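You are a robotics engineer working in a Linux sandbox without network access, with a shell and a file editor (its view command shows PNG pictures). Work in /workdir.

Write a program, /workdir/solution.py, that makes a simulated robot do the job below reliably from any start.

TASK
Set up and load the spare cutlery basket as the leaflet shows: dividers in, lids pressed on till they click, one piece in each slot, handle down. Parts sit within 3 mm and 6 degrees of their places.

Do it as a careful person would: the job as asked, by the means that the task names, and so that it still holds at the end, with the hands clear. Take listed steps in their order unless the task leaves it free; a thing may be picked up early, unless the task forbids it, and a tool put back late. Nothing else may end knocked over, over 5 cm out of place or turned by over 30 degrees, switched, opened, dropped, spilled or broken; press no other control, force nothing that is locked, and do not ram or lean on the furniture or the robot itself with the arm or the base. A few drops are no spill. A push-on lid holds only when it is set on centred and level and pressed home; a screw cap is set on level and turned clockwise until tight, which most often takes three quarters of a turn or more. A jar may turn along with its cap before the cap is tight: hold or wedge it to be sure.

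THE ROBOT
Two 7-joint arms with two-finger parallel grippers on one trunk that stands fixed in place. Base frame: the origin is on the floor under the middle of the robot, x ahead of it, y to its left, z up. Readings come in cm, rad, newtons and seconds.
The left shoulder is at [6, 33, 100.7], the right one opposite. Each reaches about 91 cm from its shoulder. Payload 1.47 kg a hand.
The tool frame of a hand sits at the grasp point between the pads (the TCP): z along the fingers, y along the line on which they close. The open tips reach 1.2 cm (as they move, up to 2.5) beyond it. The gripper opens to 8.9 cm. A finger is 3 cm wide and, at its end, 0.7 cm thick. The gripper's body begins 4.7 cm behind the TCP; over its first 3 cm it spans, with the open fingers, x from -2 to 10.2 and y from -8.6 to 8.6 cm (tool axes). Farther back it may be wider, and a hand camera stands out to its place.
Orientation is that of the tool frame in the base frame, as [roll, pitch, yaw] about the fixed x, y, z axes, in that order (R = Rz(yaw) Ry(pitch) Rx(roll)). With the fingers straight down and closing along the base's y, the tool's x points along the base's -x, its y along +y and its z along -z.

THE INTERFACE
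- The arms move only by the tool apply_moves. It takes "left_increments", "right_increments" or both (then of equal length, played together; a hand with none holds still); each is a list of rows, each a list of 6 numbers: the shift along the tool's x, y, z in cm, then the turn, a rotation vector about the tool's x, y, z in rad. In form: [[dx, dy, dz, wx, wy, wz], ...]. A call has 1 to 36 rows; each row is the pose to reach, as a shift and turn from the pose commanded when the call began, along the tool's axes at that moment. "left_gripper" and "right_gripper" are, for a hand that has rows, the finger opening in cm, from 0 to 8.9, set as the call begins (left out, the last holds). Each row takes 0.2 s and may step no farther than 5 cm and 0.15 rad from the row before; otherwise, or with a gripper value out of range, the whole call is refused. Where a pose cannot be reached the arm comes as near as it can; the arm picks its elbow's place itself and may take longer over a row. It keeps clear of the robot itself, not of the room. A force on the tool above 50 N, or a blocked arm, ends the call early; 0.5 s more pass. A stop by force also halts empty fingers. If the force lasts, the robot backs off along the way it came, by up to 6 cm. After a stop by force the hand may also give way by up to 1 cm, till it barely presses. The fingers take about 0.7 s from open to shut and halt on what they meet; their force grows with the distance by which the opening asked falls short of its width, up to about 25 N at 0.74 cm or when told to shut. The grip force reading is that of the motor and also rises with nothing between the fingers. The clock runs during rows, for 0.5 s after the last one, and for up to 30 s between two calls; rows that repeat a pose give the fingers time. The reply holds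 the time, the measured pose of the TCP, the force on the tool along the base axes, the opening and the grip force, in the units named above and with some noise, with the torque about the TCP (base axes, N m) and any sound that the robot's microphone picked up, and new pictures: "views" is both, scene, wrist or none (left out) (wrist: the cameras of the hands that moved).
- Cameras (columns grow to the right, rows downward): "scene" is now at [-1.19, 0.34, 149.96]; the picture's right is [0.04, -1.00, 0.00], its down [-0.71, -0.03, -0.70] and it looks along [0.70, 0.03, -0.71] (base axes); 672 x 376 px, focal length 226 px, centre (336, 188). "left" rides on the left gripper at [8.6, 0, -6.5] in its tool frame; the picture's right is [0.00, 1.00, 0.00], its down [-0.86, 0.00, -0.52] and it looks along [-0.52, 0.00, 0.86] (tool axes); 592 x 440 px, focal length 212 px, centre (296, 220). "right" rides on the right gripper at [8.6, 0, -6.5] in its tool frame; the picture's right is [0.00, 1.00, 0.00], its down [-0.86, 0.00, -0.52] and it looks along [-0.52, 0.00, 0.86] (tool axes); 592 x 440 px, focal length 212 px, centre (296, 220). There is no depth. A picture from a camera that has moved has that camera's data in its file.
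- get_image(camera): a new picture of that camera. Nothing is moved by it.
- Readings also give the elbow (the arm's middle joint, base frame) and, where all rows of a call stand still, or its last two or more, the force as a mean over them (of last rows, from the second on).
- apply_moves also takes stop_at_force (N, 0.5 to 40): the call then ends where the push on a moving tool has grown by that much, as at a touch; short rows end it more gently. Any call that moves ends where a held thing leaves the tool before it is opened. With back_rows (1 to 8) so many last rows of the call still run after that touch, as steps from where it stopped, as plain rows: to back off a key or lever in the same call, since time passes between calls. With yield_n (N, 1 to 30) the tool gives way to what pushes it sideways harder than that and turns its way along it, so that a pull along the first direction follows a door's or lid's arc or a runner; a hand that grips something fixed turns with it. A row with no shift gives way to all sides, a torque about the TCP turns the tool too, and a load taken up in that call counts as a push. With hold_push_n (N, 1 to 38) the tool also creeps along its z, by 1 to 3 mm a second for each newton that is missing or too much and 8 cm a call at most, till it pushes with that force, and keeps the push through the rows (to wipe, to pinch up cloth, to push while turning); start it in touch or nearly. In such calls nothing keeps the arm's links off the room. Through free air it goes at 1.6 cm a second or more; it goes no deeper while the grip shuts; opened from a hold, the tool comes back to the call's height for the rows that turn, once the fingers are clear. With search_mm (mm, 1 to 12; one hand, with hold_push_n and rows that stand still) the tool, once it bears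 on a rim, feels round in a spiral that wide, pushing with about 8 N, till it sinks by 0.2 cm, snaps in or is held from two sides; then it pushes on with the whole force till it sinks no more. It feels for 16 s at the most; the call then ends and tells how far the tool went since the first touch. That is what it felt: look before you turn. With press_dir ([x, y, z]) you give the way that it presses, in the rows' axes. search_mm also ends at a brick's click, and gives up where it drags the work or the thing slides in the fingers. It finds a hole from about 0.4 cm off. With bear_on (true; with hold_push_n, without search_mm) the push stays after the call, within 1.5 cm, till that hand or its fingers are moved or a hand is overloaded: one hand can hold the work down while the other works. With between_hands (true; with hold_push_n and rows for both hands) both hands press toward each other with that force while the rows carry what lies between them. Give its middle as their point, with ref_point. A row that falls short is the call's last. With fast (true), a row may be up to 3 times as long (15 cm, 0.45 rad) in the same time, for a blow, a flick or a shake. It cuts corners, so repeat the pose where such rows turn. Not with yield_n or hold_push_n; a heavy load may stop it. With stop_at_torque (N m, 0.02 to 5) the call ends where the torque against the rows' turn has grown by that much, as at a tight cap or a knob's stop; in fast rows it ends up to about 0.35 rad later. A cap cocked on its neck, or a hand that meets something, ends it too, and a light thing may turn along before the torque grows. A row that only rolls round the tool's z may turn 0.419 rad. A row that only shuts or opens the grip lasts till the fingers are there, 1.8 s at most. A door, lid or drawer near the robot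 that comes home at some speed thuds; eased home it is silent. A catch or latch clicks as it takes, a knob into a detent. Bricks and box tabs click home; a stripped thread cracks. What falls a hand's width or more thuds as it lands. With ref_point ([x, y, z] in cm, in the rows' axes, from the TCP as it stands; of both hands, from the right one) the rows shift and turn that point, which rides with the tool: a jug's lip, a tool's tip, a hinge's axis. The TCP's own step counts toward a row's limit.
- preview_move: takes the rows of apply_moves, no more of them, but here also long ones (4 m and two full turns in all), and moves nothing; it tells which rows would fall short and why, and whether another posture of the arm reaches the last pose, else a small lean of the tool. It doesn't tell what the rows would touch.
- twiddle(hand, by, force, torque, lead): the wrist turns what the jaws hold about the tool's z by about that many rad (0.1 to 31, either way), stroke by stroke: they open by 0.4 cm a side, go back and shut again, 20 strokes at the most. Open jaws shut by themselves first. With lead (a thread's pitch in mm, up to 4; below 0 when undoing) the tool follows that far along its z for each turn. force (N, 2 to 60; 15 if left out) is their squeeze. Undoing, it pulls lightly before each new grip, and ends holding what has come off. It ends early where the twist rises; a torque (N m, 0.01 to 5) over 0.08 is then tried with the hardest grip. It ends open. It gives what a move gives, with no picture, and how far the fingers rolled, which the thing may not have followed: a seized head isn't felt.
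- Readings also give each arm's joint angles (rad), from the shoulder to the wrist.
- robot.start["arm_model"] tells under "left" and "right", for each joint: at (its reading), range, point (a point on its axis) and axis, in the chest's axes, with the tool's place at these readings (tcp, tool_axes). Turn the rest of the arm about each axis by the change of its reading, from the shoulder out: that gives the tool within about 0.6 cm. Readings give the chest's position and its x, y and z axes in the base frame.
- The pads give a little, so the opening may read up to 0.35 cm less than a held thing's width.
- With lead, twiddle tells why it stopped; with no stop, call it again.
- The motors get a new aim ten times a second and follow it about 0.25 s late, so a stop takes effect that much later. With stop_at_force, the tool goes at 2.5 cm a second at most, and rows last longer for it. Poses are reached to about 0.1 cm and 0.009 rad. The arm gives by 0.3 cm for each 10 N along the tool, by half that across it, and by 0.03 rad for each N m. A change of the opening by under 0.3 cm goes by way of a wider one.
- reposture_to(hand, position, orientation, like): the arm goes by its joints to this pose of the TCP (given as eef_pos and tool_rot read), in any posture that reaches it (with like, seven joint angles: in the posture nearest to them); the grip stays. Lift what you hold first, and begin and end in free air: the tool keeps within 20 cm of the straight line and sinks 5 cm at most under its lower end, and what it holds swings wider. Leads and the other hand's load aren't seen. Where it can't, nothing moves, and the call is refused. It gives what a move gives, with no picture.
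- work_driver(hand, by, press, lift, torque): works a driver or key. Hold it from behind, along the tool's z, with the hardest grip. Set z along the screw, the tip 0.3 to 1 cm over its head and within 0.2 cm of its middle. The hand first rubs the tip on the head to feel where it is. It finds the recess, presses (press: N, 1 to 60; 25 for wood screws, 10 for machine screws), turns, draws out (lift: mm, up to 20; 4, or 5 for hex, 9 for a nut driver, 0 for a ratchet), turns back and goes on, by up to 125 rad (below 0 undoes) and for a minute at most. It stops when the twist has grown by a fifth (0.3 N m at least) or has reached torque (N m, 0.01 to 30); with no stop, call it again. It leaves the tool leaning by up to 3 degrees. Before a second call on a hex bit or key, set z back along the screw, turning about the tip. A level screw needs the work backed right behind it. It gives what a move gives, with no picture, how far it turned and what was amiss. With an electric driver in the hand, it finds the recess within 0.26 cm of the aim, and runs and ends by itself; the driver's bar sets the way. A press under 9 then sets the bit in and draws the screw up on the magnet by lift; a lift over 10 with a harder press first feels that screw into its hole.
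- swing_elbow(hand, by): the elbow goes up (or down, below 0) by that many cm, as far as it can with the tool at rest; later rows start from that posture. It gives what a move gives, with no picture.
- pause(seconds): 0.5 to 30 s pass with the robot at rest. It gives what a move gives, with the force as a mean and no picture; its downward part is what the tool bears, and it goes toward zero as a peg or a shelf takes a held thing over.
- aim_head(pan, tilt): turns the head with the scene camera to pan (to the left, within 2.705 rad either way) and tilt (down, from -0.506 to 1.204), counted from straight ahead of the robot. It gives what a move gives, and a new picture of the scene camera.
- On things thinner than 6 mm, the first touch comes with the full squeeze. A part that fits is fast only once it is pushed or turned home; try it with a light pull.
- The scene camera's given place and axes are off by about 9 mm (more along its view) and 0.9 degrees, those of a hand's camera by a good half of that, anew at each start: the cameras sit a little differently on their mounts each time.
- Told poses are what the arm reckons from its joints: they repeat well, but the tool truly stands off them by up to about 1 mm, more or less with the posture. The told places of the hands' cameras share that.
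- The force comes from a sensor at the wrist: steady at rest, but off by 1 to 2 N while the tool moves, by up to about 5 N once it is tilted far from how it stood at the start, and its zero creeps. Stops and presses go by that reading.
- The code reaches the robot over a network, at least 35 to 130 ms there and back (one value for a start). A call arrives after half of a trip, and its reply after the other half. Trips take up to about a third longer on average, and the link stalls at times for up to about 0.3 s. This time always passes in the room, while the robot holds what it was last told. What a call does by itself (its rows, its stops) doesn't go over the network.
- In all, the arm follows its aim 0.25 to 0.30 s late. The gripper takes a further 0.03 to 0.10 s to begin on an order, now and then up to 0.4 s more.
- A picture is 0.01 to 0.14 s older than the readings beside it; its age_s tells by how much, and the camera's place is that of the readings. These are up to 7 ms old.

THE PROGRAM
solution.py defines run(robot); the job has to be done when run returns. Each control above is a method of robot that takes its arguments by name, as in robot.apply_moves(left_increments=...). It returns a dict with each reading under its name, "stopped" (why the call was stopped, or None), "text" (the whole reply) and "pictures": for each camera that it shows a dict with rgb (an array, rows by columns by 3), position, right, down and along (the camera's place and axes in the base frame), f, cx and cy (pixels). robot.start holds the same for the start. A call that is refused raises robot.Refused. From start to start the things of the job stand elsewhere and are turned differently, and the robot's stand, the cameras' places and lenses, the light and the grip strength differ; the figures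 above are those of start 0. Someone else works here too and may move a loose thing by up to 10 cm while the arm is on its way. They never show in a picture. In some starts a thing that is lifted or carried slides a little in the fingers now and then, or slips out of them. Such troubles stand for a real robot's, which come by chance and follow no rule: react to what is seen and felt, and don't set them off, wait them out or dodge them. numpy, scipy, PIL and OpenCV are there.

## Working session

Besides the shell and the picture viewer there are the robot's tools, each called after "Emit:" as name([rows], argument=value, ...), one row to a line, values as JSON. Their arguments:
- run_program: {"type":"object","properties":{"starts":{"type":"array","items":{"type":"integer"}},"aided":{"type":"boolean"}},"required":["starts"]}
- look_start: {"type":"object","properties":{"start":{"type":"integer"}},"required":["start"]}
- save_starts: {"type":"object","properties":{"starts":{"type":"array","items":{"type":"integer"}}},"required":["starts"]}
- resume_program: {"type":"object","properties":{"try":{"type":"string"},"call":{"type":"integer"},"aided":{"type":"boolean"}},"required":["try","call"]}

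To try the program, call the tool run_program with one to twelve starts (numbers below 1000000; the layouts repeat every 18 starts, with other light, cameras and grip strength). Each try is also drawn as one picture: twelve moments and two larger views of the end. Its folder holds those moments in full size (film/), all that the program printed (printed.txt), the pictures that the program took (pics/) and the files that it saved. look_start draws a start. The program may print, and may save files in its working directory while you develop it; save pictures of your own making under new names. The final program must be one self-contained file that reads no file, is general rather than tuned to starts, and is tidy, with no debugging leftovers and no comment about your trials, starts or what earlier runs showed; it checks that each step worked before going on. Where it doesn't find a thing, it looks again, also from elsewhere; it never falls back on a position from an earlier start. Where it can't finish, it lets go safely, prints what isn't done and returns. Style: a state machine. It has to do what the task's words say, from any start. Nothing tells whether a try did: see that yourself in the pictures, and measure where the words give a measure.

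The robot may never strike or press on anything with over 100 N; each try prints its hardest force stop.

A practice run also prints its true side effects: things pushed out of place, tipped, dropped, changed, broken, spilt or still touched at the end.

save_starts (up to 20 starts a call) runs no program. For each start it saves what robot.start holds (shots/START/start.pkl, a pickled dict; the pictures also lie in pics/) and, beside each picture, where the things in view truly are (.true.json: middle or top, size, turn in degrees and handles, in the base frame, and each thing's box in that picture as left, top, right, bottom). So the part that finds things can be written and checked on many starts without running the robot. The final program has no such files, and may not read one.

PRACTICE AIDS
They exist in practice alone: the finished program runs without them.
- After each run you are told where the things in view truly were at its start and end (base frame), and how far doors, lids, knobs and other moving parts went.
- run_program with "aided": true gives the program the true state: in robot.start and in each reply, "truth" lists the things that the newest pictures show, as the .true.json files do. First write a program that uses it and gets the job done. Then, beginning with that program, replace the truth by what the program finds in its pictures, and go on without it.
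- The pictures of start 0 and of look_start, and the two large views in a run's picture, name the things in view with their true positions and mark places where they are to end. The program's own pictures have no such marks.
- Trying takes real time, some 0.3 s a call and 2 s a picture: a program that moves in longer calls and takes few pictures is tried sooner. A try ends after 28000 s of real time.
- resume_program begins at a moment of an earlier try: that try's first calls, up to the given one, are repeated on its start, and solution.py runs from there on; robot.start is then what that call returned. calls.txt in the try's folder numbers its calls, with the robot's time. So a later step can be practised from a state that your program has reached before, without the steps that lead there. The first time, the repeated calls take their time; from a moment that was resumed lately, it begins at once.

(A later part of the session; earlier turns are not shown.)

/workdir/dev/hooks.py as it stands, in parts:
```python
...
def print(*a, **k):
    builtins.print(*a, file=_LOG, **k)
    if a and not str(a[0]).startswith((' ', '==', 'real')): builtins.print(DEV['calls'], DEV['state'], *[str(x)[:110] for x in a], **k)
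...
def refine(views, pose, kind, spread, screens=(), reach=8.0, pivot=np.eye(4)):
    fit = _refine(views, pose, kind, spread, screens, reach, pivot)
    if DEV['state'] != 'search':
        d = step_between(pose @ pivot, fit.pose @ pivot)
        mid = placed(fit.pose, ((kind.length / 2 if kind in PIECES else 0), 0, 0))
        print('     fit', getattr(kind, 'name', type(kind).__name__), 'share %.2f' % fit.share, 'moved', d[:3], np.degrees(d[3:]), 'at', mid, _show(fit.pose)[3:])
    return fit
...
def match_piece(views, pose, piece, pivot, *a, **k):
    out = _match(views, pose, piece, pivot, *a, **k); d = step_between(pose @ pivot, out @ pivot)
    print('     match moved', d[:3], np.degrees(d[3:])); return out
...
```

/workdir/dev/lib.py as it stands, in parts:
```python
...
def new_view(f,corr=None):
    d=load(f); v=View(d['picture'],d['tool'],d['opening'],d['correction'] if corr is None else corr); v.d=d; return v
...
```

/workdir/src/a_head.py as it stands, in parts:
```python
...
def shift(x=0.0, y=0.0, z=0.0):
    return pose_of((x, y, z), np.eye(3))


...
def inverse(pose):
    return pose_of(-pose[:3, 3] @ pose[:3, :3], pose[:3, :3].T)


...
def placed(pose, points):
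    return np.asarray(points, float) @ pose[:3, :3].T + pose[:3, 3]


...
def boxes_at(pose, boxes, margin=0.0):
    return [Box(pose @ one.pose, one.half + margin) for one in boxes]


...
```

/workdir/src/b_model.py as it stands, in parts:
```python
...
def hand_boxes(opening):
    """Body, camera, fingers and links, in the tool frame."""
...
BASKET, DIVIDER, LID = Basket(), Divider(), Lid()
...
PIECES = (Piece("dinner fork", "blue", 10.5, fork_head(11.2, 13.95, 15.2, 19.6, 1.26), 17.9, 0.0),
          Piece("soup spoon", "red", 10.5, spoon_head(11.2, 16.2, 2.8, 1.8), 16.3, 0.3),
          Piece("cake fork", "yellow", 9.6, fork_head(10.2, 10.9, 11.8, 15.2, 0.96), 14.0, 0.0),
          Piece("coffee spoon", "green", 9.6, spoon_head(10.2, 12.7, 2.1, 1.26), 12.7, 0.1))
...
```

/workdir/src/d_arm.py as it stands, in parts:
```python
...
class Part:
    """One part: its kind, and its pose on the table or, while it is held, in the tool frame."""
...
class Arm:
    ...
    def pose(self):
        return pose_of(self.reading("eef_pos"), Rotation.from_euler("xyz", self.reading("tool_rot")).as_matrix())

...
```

View /workdir/tmp/a.png

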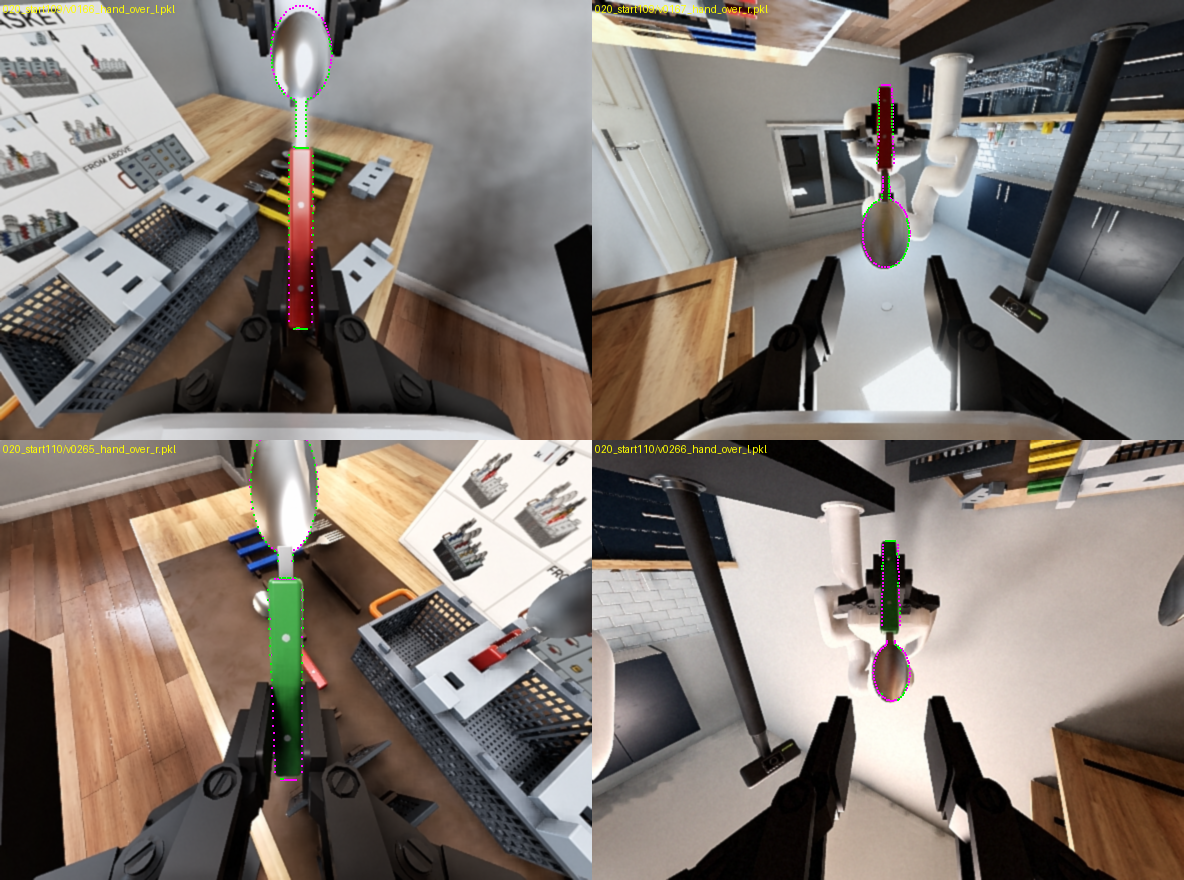

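```bash
cd /workdir; export OMP_NUM_THREADS=1; cat > tmp/w8.py <<'EOF'
import sys; sys.path.insert(0,'dev')
from lib import *
KINDS={'basket':BASKET,'divider':DIVIDER,'lid':LID,**{p.name:p for p in PIECES}}
def unp(o):
    if o[0]=='P': return Part(KINDS[o[1]],o[2])
    if o[0]=='L': return [unp(x) for x in o[1]]
    return o[1]
for d in sorted(glob.glob('runs/020_start*')):
    fs=sorted(glob.glob(d+'/v*_hand_over_*.pkl'))
    for f,g in zip(fs[::2],fs[1::2]):
        a,b=new_view(f),new_view(g); l=unp(a.d['load']); k=l.kind; pose=a.tool@l.pose; pads=shift(*placed(inverse(l.pose),(0,0,1.5)))
        hands=boxes_at(a.tool,hand_boxes(a.d['opening']),.15)+boxes_at(b.tool,hand_boxes(b.d['opening']),.15)
        mid=placed(pose,(k.length/2,0,0)); T=[t for t in a.d['truth'] if k.name in t['name'] and np.linalg.norm(t['centre']-mid)<4]
        if not T: continue
        out=[]
        for views,head in (([a,b],True),([a,b],False),([b],False),([a],False)):
            p=match_piece(views,pose,k,pads,(1.5,0.6,24,0),hands,head)
            fit=refine([a],p,k,(0.15,0.2,0.1,0.5,0.5,0.7),hands,6.0,pads)
            tilt=np.degrees(np.arccos(abs(fit.pose[2,0]))); tt=T[0]['tilt']; tt=min(tt,180-tt)
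            out.append('%5.1f %.2f s%.2f'%(tilt-tt,np.linalg.norm(T[0]['centre']-placed(fit.pose,(k.length/2,0,0))),fit.share))
        print(f[14:23],k.name[:4],'down' if pose[2,2]<0 else 'up  ','prior %5.1f |'%(np.degrees(np.arccos(abs(pose[2,0])))-tt),' | '.join(out))
EOF
python3 tmp/w8.py
```

```text
108/v0136 soup down prior   0.0 |  -0.1 0.20 s1.00 |   0.8 0.13 s1.00 |  -0.3 0.25 s1.00 |  -3.0 0.62 s1.00
108/v0166 soup down prior  -0.1 |  -1.1 0.12 s1.00 |  -0.2 0.15 s1.00 |   0.8 0.23 s0.95 |  -2.1 0.18 s1.00
109/v0119 soup down prior   0.2 |   1.0 0.17 s0.90 |   1.0 0.17 s0.90 |   3.2 0.79 s0.59 |  -1.9 0.58 s0.98
109/v0160 soup down prior  -4.8 |   5.8 0.51 s0.80 |   0.1 0.15 s1.00 |   1.5 0.78 s0.50 |  -2.8 0.33 s0.90
109/v0163 soup down prior   6.2 |  -0.9 0.21 s0.95 |   0.1 0.17 s0.86 |   2.3 0.72 s0.43 |  -0.9 0.21 s0.95
109/v0166 soup down prior  -1.2 |   5.3 0.50 s0.75 |  -0.3 0.16 s0.95 |   3.1 1.01 s0.59 |  -2.3 0.28 s1.00
109/v0169 soup down prior   5.1 |  -1.9 0.18 s0.93 |  -1.0 0.10 s0.93 |   3.4 1.04 s0.57 |  -0.9 0.10 s0.93
109/v0204 soup down prior  -0.1 |  -0.1 0.17 s0.93 |   0.8 0.27 s0.93 |  -0.5 0.12 s0.86 |  -0.1 0.17 s0.93
110/v0113 soup down prior  -0.0 |  -3.0 0.76 s0.95 |   0.6 0.25 s0.90 |   1.1 0.18 s0.90 |  -3.0 0.76 s0.95
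110/v0150 soup down prior   0.1 |   1.0 0.15 s0.86 |   0.0 0.15 s0.95 |   3.1 1.30 s0.31 |  -0.9 0.21 s0.98
110/v0189 soup up   prior  -0.1 |  -1.4 0.16 s0.64 |  -0.7 0.23 s0.62 |  -4.4 1.14 s0.25 |  -0.7 0.23 s0.62
110/v0231 soup up   prior  -0.0 |  -0.8 0.11 s1.00 |  -0.2 0.15 s1.00 |  -0.9 0.23 s1.00 |  -1.1 0.24 s1.00
110/v0265 coff down prior  -0.0 |   4.9 0.42 s0.65 |   0.5 0.05 s0.97 |  -1.5 0.26 s0.85 |   0.7 0.04 s0.97
110/v0268 coff down prior   5.1 |  -0.0 0.07 s0.97 |   0.9 0.03 s0.97 |   4.1 1.18 s0.27 |   1.8 0.13 s0.93
110/v0271 coff down prior  -0.1 |   5.7 0.58 s0.68 |   0.6 0.07 s0.95 |   0.6 0.07 s0.95 |  -0.3 0.06 s0.95
110/v0274 coff down prior   5.1 |   0.8 0.14 s0.93 |   0.8 0.14 s0.93 |   2.0 0.28 s0.90 |  -1.1 0.09 s0.93
110/v0301 coff down prior  -2.0 |  -1.0 0.13 s0.78 |   1.0 0.06 s0.95 |   1.0 0.06 s0.95 |  -2.0 0.21 s0.75
110/v0336 coff down prior  -0.0 |  -0.1 0.17 s0.82 |   0.9 0.22 s0.97 |   0.9 0.22 s0.97 |  -1.1 0.10 s0.75
114/v0112 soup down prior  -0.1 |   1.6 0.13 s0.70 |  -0.4 0.31 s0.86 |   0.8 0.16 s0.80 |  -3.1 0.70 s0.91
114/v0152 soup down prior  -0.1 |   0.8 0.25 s0.83 |   0.8 0.25 s0.83 |   1.9 0.36 s0.81 |  -3.1 0.30 s0.95
116/v0139 soup down prior   0.1 |   2.0 0.12 s0.82 |   0.8 0.24 s0.90 |   2.3 0.13 s0.82 |   1.0 0.19 s0.86
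116/v0179 soup down prior  -0.0 |   1.9 0.25 s0.90 |   0.9 0.18 s0.87 |   3.3 0.91 s0.64 |  -1.0 0.20 s0.88
116/v0252 soup up   prior   3.2 |   0.2 0.19 s0.95 |   0.2 0.19 s0.95 |   1.0 0.71 s0.53 |   0.2 0.19 s0.95
116/v0255 soup up   prior   4.0 |  -0.1 0.28 s0.98 |  -0.1 0.28 s0.98 |  -1.9 0.53 s0.95 |  -0.1 0.28 s0.98
116/v0258 soup up   prior   4.7 |   0.4 0.11 s1.00 |  -0.4 0.21 s1.00 |  -2.0 1.32 s0.50 |  -0.4 0.21 s1.00
116/v0261 soup up   prior   3.9 |  -0.7 0.31 s0.98 |  -0.1 0.10 s0.93 |   0.2 0.14 s0.86 |  -0.8 0.37 s0.93
125/v0130 soup down prior   0.9 |  -0.1 0.24 s1.00 |   0.9 0.15 s0.98 |   2.2 0.15 s0.90 |  -0.1 0.26 s1.00
125/v0164 soup down prior   0.1 |  -2.9 0.26 s1.00 |   1.0 0.18 s0.96 |  23.1 3.60 s0.44 |   1.3 0.17 s0.96
```

```bash
cd /workdir; python3 dev/tl.py 020_start116 208 305 | grep -v "fit soup spoon share.*at \[5[34]" | cut -c1-150
```

```text
     T soup spoon [63.0, 7.3, 76.1] -90.0 90 [75.5, 76.7]
     T soup spoon [63.0, 2.2, 76.1] -90.0 90 [75.5, 76.7]
 fit soup spoon share 0.88 at [63.11 7.45 76.27] [ 0.57 -0.7 -0.37]
 match moved [0. 0. 0.2] [ 0. 0. -0.]
 fit soup spoon share 0.88 at [63.14 7.45 76.34] [ 0. -0. -0.37]
 DROP [ 46.58 -3.22 81.76 -125.42 -11.52 -103.42]
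soup spoon 2: made-up slip
 plan right [53.57 2.23 76.19 -0. -0. 0.35] cost 3.34 (0, np.int64(0), np.False_)
== pick soup spoon 2 (call 236
     T soup spoon [63.0, 2.2, 76.1] -90.0 90 [75.5, 76.7]
 fit soup spoon share 0.77 at [63. 2.31 76.21] [-0.08 0.57 0.41]
 match moved [0. 0. 0.] [-0. -0. -0.]
 fit soup spoon share 0.79 at [62.99 2.31 76.3 ] [-0. 0. 0.42]
== hand_over soup spoon 2 (call 244
     T soup spoon [47.9, -27.0, 82.2] 18.0 86 [80.8, 83.5]
 HELD soup spoon truth - model [ 0.06 -0.06 0.2 ] truth 18.0 86 model [ -0.18 -0.82 108.19]
     T soup spoon [47.5, -10.1, 79.6] 174.0 62 [74.5, 84.6]
 HELD soup spoon truth - model [ 0.06 -0.06 0.2 ] truth 18.0 86 model [ -0.18 -0.82 108.19]
 match moved [0. 0. 0.] [ 0. -3. 0.]
 fit soup spoon share 0.95 at [ 47.83 -26.94 82.37] [ -0.19 -3.85 108.34]
 fit Head share 0.94 at [ 50.86 -35.81 81.7 ] [ -0.18 -4.37 108.26]
     T soup spoon [47.9, -27.2, 82.2] 18.0 86 [80.8, 83.5]
 HELD soup spoon truth - model [-0.01 -0.19 0.27] truth 18.0 86 model [ -0.08 -0.01 108.02]
 HELD soup spoon truth - model [-0.01 -0.19 0.27] truth 18.0 86 model [ -0.08 -0.01 108.02]
 match moved [-0.15 0. 0. ] [ 0. -4. 0.]
 fit soup spoon share 0.98 at [ 47.84 -27.15 82.47] [ -0.08 -4.07 107.98]
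 fit Head share 0.98 at [ 50.82 -36.05 81.78] [ -0.08 -4.11 107.84]
     T soup spoon [47.9, -27.2, 82.1] 18.0 85 [80.6, 83.6]
 HELD soup spoon truth - model [-0.03 -0.24 0.2 ] truth 18.0 85 model [ -0.04 -0.27 107.75]
 HELD soup spoon truth - model [-0.03 -0.24 0.2 ] truth 18.0 85 model [ -0.04 -0.27 107.75]
 match moved [-0.15 0. 0. ] [ 0. -4. 0.]
 fit soup spoon share 1.00 at [ 47.9 -27.21 82.21] [ -0.03 -4.57 107.86]
 fit Head share 0.95 at [ 50.81 -36.03 81.43] [ -0.04 -5.19 107.81]
     T soup spoon [47.9, -27.1, 82.2] 18.0 86 [80.8, 83.5]
 HELD soup spoon truth - model [ 0.06 -0.19 0.34] truth 18.0 86 model [ 0.02 0.14 108.05]
 HELD soup spoon truth - model [ 0.06 -0.19 0.34] truth 18.0 86 model [ 0.02 0.14 108.05]
 match moved [-0.15 0. 0. ] [ 0. -5. -0.]
 fit soup spoon share 0.98 at [ 47.85 -27.03 82.5 ] [ 0.02 -4.64 108.02]
 fit Head share 0.95 at [ 50.81 -35.92 81.73] [ 0.02 -4.3 107.93]
soup spoon 2: the part does not stay as it is offered
== lay_down soup spoon 2 (call 267
  273 t515 r app 20 [48.16, -3.44, 79.84] F [-0.2, -0.5, 1.6] w 1.4 stopped in row 4 (right hand): the force on the tool changed b
 plan left [47.96 -6.97 75.25 0. 0. 90. ] cost 3.35 (0, np.int64(0), np.False_)
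== pick soup spoon 2 (call 275
     T soup spoon [47.3, -10.4, 79.6] 174.0 61 [74.5, 84.7]
     T soup spoon [48.2, 2.7, 76.7] -1.0 101 [74.2, 79.2]
 fit soup spoon share 0.80 at [48.27 2.77 77.37] [ 0.25 1.46 90.46]
soup spoon 2: the soup spoon is not where it was
soup spoon 2: no loose soup spoon is to be seen
```

View /workdir/runs/020_start116/film.png

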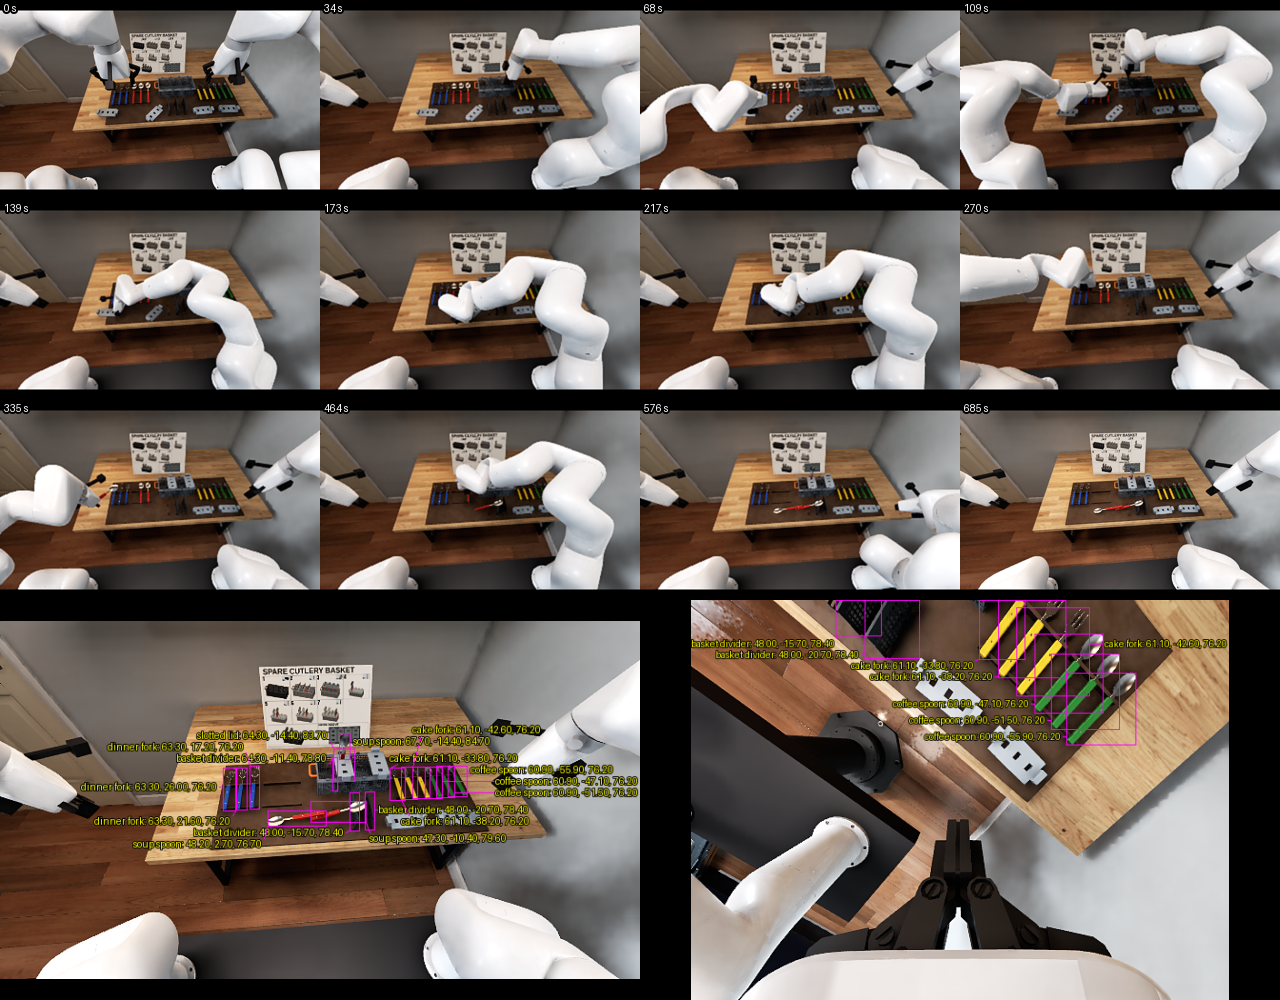

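```bash
cd /workdir; for d in runs/01[2-9]_start* runs/020*; do f=$d/log.txt; [ -f $f ] || f=$d/printed.txt; awk -v d=${d#runs/} '/^==/{s=$2" "$3" "$4" "$5; n=0} /^  [0-9]+ t/{n++; last=$0} /slipped out/{sub(/ F .*/,"",last); print d, s, "call#" n, last}' $f; done | sed 's/(call//; s/  */ /g' | cut -c1-120; ls -d runs/01[5-9]* | wc -l
```

```text
015_start21 set_lid lid 2 call#1 108 t199 r app 3 [38.72, 5.02, 89.6]
015_start22 insert_piece dinner fork 1 call#2 195 t343 l app 4 [62.73, 16.27, 93.23]
015_start24 pick dinner fork 1 call#6 174 t311 l app 5 [51.15, 36.25, 83.98]
016_start26 pick lid 3 call#9 152 t290 r app 5 [45.7, -40.25, 84.4]
016_start35 pick divider 3 call#7 72 t147 r app 6 [60.86, -0.54, 87.96]
016_start35 hand_over coffee spoon 3 call#1 658 t1276 r app 9 [71.3, -35.9, 84.04]
016_start35 hand_over coffee spoon 3 call#1 686 t1333 r app 9 [63.67, -35.82, 99.48]
017_start36 pick divider 1 call#6 37 t83 r app 6 [60.7, -0.38, 87.99]
017_start36 pick divider 3 call#5 92 t188 r app 6 [60.79, -10.74, 87.97]
017_start41 set_lid lid 2 call#1 129 t258 r app 3 [47.29, 22.79, 84.5]
017_start41 pick lid 3 call#7 181 t363 l app 5 [45.12, -5.43, 84.61]
017_start42 hand_over cake fork 2 call#1 401 t762 r app 5 [50.35, -23.47, 82.39]
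017_start44 insert_divider divider 1 call#2 42 t94 r app 7 [62.61, -11.36, 91.99]
017_start45 pick divider 1 call#7 37 t83 l app 5 [57.49, 4.67, 88.16]
017_start46 set_lid lid 2 call#2 111 t204 r rep [53.31, -6.56, 94.41]
017_start46 pick dinner fork 1 call#6 222 t410 l app 5 [56.14, 30.83, 84.23]
017_start46 insert_piece coffee spoon 2 call#3 778 t1439 l rep [42.05, -25.08, 88.79]
017_start47 hand_over coffee spoon 1 call#1 514 t950 l rep [48.1, -16.16, 84.38]
018_start59 insert_divider divider 2 call#2 56 t131 l app 7 [63.5, 2.64, 92.06]
019_start67 pick divider 3 call#8 84 t200 r app 6 [42.33, -5.68, 88.17]
019_start69 pick divider 2 call#10 64 t157 r app 6 [60.85, -5.55, 87.94]
019_start69 pick coffee spoon 1 call#6 636 t1436 l app 5 [62.99, 7.86, 83.84]
48
```

```bash
cd /workdir; f() { awk -v a=$2 -v b=$3 '/^  [0-9]+ t/{c=$1} c>=a&&c<=b&&!/^     |look/' runs/020_start$1/log.txt | sed 's/ F \[[^]]*\]//; s/  */ /g' | cut -c1-150; echo; }; f 109 102 118; f 109 226 246; f 110 178 204; f 116 166 178
```

```text
 102 t209 l app 6 [61.45, 27.51, 84.17] w 1.41 q [0.1, 0.3, -0.0, 2.2, -0.1, 0.4, 0.2]
== hand_over soup spoon 1 (call 102, cpu 36, real 291)
 103 t212 l app 6 [55.45, 27.51, 94.15] w 1.41 q [0.1, -0.1, 0.0, 2.3, -0.1, 0.6, 0.2]
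 105 t214 l rep [53.69, 17.08, 93.44] w 1.41 q [0.1, -0.1, 0.2, 2.5, -0.5, 0.2, 0.5]
soup spoon 1: reposture_to was refused: it found no way there; nothing moved
== recover soup spoon 1 (call 106, cpu 37, real 299)
 107 t215 l app 1 [53.71, 17.12, 93.45] w 1.41 q [0.1, -0.1, 0.2, 2.5, -0.5, 0.2, 0.5]
 108 t218 l rep [34.91, 44.24, 105.31] w 1.41 q [-0.4, -0.7, -0.1, 2.4, 0.2, 1.3, -1.2]
== hand_over soup spoon 1 (call 108, cpu 37, real 304)
 109 t220 l rep [39.98, 28.3, 100.92] w 1.41 q [0.0, -0.8, 0.2, 2.7, -0.1, 0.9, -0.3]
 110 t222 l rep [45.19, 12.33, 96.55] w 1.41 q [0.2, -0.4, 0.3, 2.7, -1.0, 0.2, 0.6]
 112 t224 l rep [46.87, 7.01, 95.12] w 1.41 q [0.3, -0.2, 0.1, 2.6, -0.9, -0.1, 0.4]
 113 t225 l rep [48.51, 1.69, 93.66] w 1.41 q [0.3, 0.1, 0.0, 2.5, -1.1, -0.4, 0.5]
 114 t226 l rep [50.3, -3.61, 92.19] w 1.41 q [0.3, 0.4, 0.0, 2.3, -1.0, -0.7, 0.4]
 115 t227 r app 1 [34.91, -44.28, 105.28] w 4.81 q [-0.4, -0.7, -0.1, 2.4, 0.2, 1.3, -1.2]
 116 t229 r app 4 [34.86, -44.24, 115.3] w 4.81 q [-0.4, -0.6, -0.1, 2.1, 0.2, 1.6, -1.2]
 117 t233 r rep [58.98, -18.71, 110.52] w 4.81 q [-0.6, 0.9, 0.9, 1.1, 0.7, 1.9, 1.3]
 118 t234 r app 6 [58.95, -18.73, 100.47] w 4.81 q [-0.6, 1.0, 0.8, 1.2, 0.6, 1.8, 1.2]

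 226 t412 l app 6 [68.53, 0.72, 99.59] w 4.6 q [0.4, 0.5, 0.2, 1.6, -0.6, 0.7, -2.2]
== choose soup spoon 2 (call 227, cpu 60, real 574)
== pick soup spoon 2 (call 227, cpu 63, real 577)
 228 t417 l rep [34.87, 44.27, 105.31] w 4.6 q [-0.4, -0.7, -0.1, 2.4, 0.2, 1.3, -1.2]
 229 t420 r rep [43.56, -21.98, 99.24] w 2.79 q [0.2, -0.4, 0.1, 2.4, 0.1, 1.0, -0.1]
 230 t422 r rep [52.23, 0.14, 93.15] w 2.79 q [0.8, 0.2, -0.2, 1.9, -0.2, 0.8, 0.7]
 231 t424 r rep [60.87, 22.36, 87.08] w 2.79 q [1.0, 1.1, -0.3, 0.8, -0.2, 0.9, 1.0]
 233 t427 r app 3 [61.26, 22.43, 81.45] w 2.79 q [1.0, 1.2, -0.3, 0.8, -0.2, 0.8, 1.0]
 234 t429 r app 9 [61.21, 22.41, 78.43] w 2.79 q [1.0, 1.2, -0.3, 0.9, -0.2, 0.8, 1.0]
 235 t430 r app 1 [61.21, 22.41, 78.44] w 1.41 q [1.0, 1.2, -0.3, 0.9, -0.2, 0.8, 1.0]
 236 t432 r app 5 [61.32, 22.47, 84.36] w 1.41 q [1.0, 1.1, -0.3, 0.8, -0.2, 0.9, 1.0]
soup spoon 2: there is no way to lay the soup spoon down
== recover soup spoon 2 (call 236, cpu 65, real 598)
 237 t434 r app 1 [61.32, 22.47, 84.4] w 1.41 q [1.0, 1.1, -0.3, 0.8, -0.2, 0.9, 1.0]
 238 t435 r app 5 [61.29, 22.39, 90.68] w 1.41 q [1.0, 1.1, -0.3, 0.7, -0.1, 1.0, 0.9]
 239 t437 r app 6 [61.23, 22.27, 95.85] w 1.41 q [0.9, 1.2, -0.3, 0.4, -0.1, 1.3, 0.9] right hand out of reach, approached as far as the arm can: row 
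soup spoon 2: the right arm found no free way
== recover soup spoon 2 (call 239, cpu 66, real 606)
 240 t439 r app 1 [61.2, 22.31, 95.9] w 1.41 q [0.9, 1.2, -0.3, 0.4, -0.1, 1.3, 0.9]
== lay_down soup spoon 2 (call 240, cpu 66, real 607)
soup spoon 2: there is no way to lay the soup spoon down
== recover soup spoon 2 (call 240, cpu 68, real 609)
 241 t441 r app 1 [61.2, 22.31, 95.9] w 1.41 q [0.9, 1.2, -0.3, 0.4, -0.1, 1.3, 0.9]
soup spoon 2: the right arm found no free way
== recover soup spoon 2 (call 241, cpu 69, real 611)
 242 t442 r app 1 [61.2, 22.31, 95.9] w 1.41 q [0.9, 1.2, -0.3, 0.4, -0.1, 1.3, 0.9]
== lay_down soup spoon 2 (call 242, cpu 69, real 613)
soup spoon 2: there is no way to lay the soup spoon down
== recover soup spoon 2 (call 242, cpu 70, real 615)
 243 t445 r app 1 [61.2, 22.31, 95.9] w 1.41 q [0.9, 1.2, -0.3, 0.4, -0.1, 1.3, 0.9]
soup spoon 2: the right arm found no free way
== recover soup spoon 2 (call 243, cpu 71, real 618)
 244 t447 r app 1 [61.2, 22.31, 95.9] w 1.41 q [0.9, 1.2, -0.3, 0.4, -0.1, 1.3, 0.9]
== lay_down soup spoon 2 (call 244, cpu 71, real 620)
soup spoon 2: there is no way to lay the soup spoon down
== recover soup spoon 2 (call 244, cpu 73, real 621)
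 245 t449 r app 1 [61.2, 22.31, 95.9] w 1.41 q [0.9, 1.2, -0.3, 0.4, -0.1, 1.3, 0.9]
soup spoon 2: the right arm found no free way
== recover soup spoon 2 (call 245, cpu 73, real 624)
== finish soup spoon 2 (call 245, cpu 73, real 624)
Not done: soup spoon 2, coffee spoon 1, coffee spoon 2
 246 t450 r app 1 [61.2, 22.31, 95.9] w 1.41 q [0.9, 1.2, -0.3, 0.4, -0.1, 1.3, 0.9]
The right hand stays where it is: there is no way to lay the soup spoon down
real 627.4113190174103 cpu 74.957816328

 178 t353 l app 1 [56.52, 27.37, 78.21] w 1.4 q [0.1, 0.3, -0.0, 2.4, -0.2, 0.2, 0.3]
 179 t355 l app 5 [56.54, 27.38, 84.18] w 1.4 q [0.1, 0.2, 0.0, 2.3, -0.1, 0.3, 0.2]
 180 t360 l app 6 [50.49, 27.45, 94.15] w 1.4 q [0.1, -0.2, 0.0, 2.5, -0.1, 0.6, 0.2]
 182 t362 l rep [50.47, 23.68, 91.22] w 1.4 q [0.3, -0.2, -0.0, 2.7, 0.8, 0.2, 0.0]
soup spoon 2: reposture_to was refused: it found no way there; nothing moved
== recover soup spoon 2 (call 183, cpu 56, real 493)
 184 t362 l app 1 [50.47, 23.68, 91.2] w 1.4 q [0.3, -0.2, -0.0, 2.7, 0.8, 0.2, 0.0]
 185 t365 l rep [34.9, 44.25, 105.27] w 1.4 q [-0.3, -0.7, -0.2, 2.4, 0.2, 1.3, -1.2]
== hand_over soup spoon 2 (call 185, cpu 56, real 498)
 186 t368 l rep [49.41, 22.41, 82.81] w 1.4 q [-0.1, 0.9, 0.2, 1.3, 0.2, 1.9, -1.3]
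 187 t371 r rep [47.85, 3.96, 90.55] w 4.64 q [0.4, 0.2, 0.1, 2.2, 1.4, 0.8, -2.2]
 188 t372 r app 4 [47.87, 3.94, 85.55] w 4.64 q [0.4, 0.3, 0.2, 2.2, 1.5, 0.8, -2.3]
soup spoon 2: the soup spoon does not sit in the fingers as it should
== recover soup spoon 2 (call 190, cpu 58, real 510)
 191 t374 r app 1 [47.87, 3.94, 85.56] w 5.84 q [0.4, 0.3, 0.2, 2.2, 1.5, 0.8, -2.3]
 192 t376 r app 6 [47.98, 3.95, 94.14] w 5.84 q [0.4, 0.2, 0.1, 2.2, 1.3, 0.8, -2.1]
 193 t377 l app 1 [49.38, 22.48, 82.85] w 1.4 q [-0.1, 0.9, 0.2, 1.3, 0.2, 1.9, -1.3]
 194 t378 l app 5 [49.37, 22.5, 89.58] w 1.4 q [-0.1, 0.8, 0.2, 1.3, 0.3, 2.0, -1.3]
== lay_down soup spoon 2 (call 194, cpu 58, real 517)
 195 t383 r rep [34.92, -44.29, 105.33] w 5.84 q [-0.4, -0.7, -0.1, 2.4, 0.2, 1.3, -1.2]
 196 t386 l app 5 [43.39, 22.49, 99.61] w 1.4 q [-0.2, 0.5, 0.3, 1.5, 0.3, 2.1, -1.3]
 197 t388 l rep [44.58, 20.39, 97.16] w 1.4 q [-0.1, -0.0, 0.1, 2.2, 0.7, 1.4, -0.8]
 198 t390 l rep [45.89, 18.26, 94.71] w 1.4 q [0.3, -0.4, 0.0, 2.7, 0.9, 0.3, 0.1]
 200 t392 l rep [47.31, 17.63, 90.49] w 1.4 q [0.3, -0.2, 0.2, 2.7, 0.9, -0.0, 0.7]
soup spoon 2: reposture_to was refused: it found no way there; nothing moved
== recover soup spoon 2 (call 201, cpu 62, real 539)
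 202 t393 l app 1 [47.31, 17.55, 90.58] w 1.4 q [0.3, -0.2, 0.2, 2.7, 0.9, -0.0, 0.7]
 203 t394 l app 2 [47.31, 17.53, 92.45] w 1.4 q [0.2, -0.3, 0.3, 2.7, 0.8, 0.0, 0.8]
== lay_down soup spoon 2 (call 203, cpu 62, real 541)

 166 t325 l app 5 [48.2, 9.37, 83.8] w 1.4 q [0.2, 0.2, 0.2, 2.3, 0.8, 0.6, -1.8]
== hand_over soup spoon 1 (call 166, cpu 52, real 435)
 167 t327 l app 4 [48.17, 9.44, 93.8] w 1.4 q [0.2, -0.0, 0.2, 2.2, 0.6, 0.8, -1.6]
 169 t330 l rep [47.08, 2.95, 93.31] w 1.4 q [0.4, -0.1, 0.3, 2.4, 0.1, 0.3, -0.7]
soup spoon 1: reposture_to was refused: it found no way there; nothing moved
== recover soup spoon 1 (call 170, cpu 53, real 443)
 171 t331 l app 1 [47.08, 2.95, 93.3] w 1.4 q [0.4, -0.1, 0.3, 2.4, 0.1, 0.3, -0.7]
 172 t333 l rep [34.9, 44.28, 105.3] w 1.4 q [-0.4, -0.7, -0.1, 2.4, 0.2, 1.3, -1.2]
== hand_over soup spoon 1 (call 172, cpu 54, real 447)
 173 t335 l rep [38.2, 26.19, 100.99] w 1.4 q [0.1, -0.9, 0.2, 2.8, 0.0, 0.8, -0.5]
 174 t337 l rep [41.48, 8.13, 96.62] w 1.4 q [0.0, -0.5, 0.8, 2.8, 0.5, -0.1, -0.5]
 175 t339 l rep [44.75, -10.01, 92.36] w 1.4 q [0.5, 0.4, 0.2, 2.5, -0.4, -1.0, 0.0]
 176 t342 r app 8 [34.95, -44.26, 127.24] w 4.8 q [-0.3, -0.4, -0.1, 1.6, 0.2, 1.9, -1.1]
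 177 t345 r rep [53.88, -25.72, 110.53] w 4.8 q [-0.9, 0.8, 1.0, 1.3, 0.6, 2.0, 1.3]
 178 t347 r app 6 [53.92, -25.7, 100.48] w 4.8 q [-0.8, 0.9, 0.9, 1.4, 0.5, 1.9, 1.1]
```

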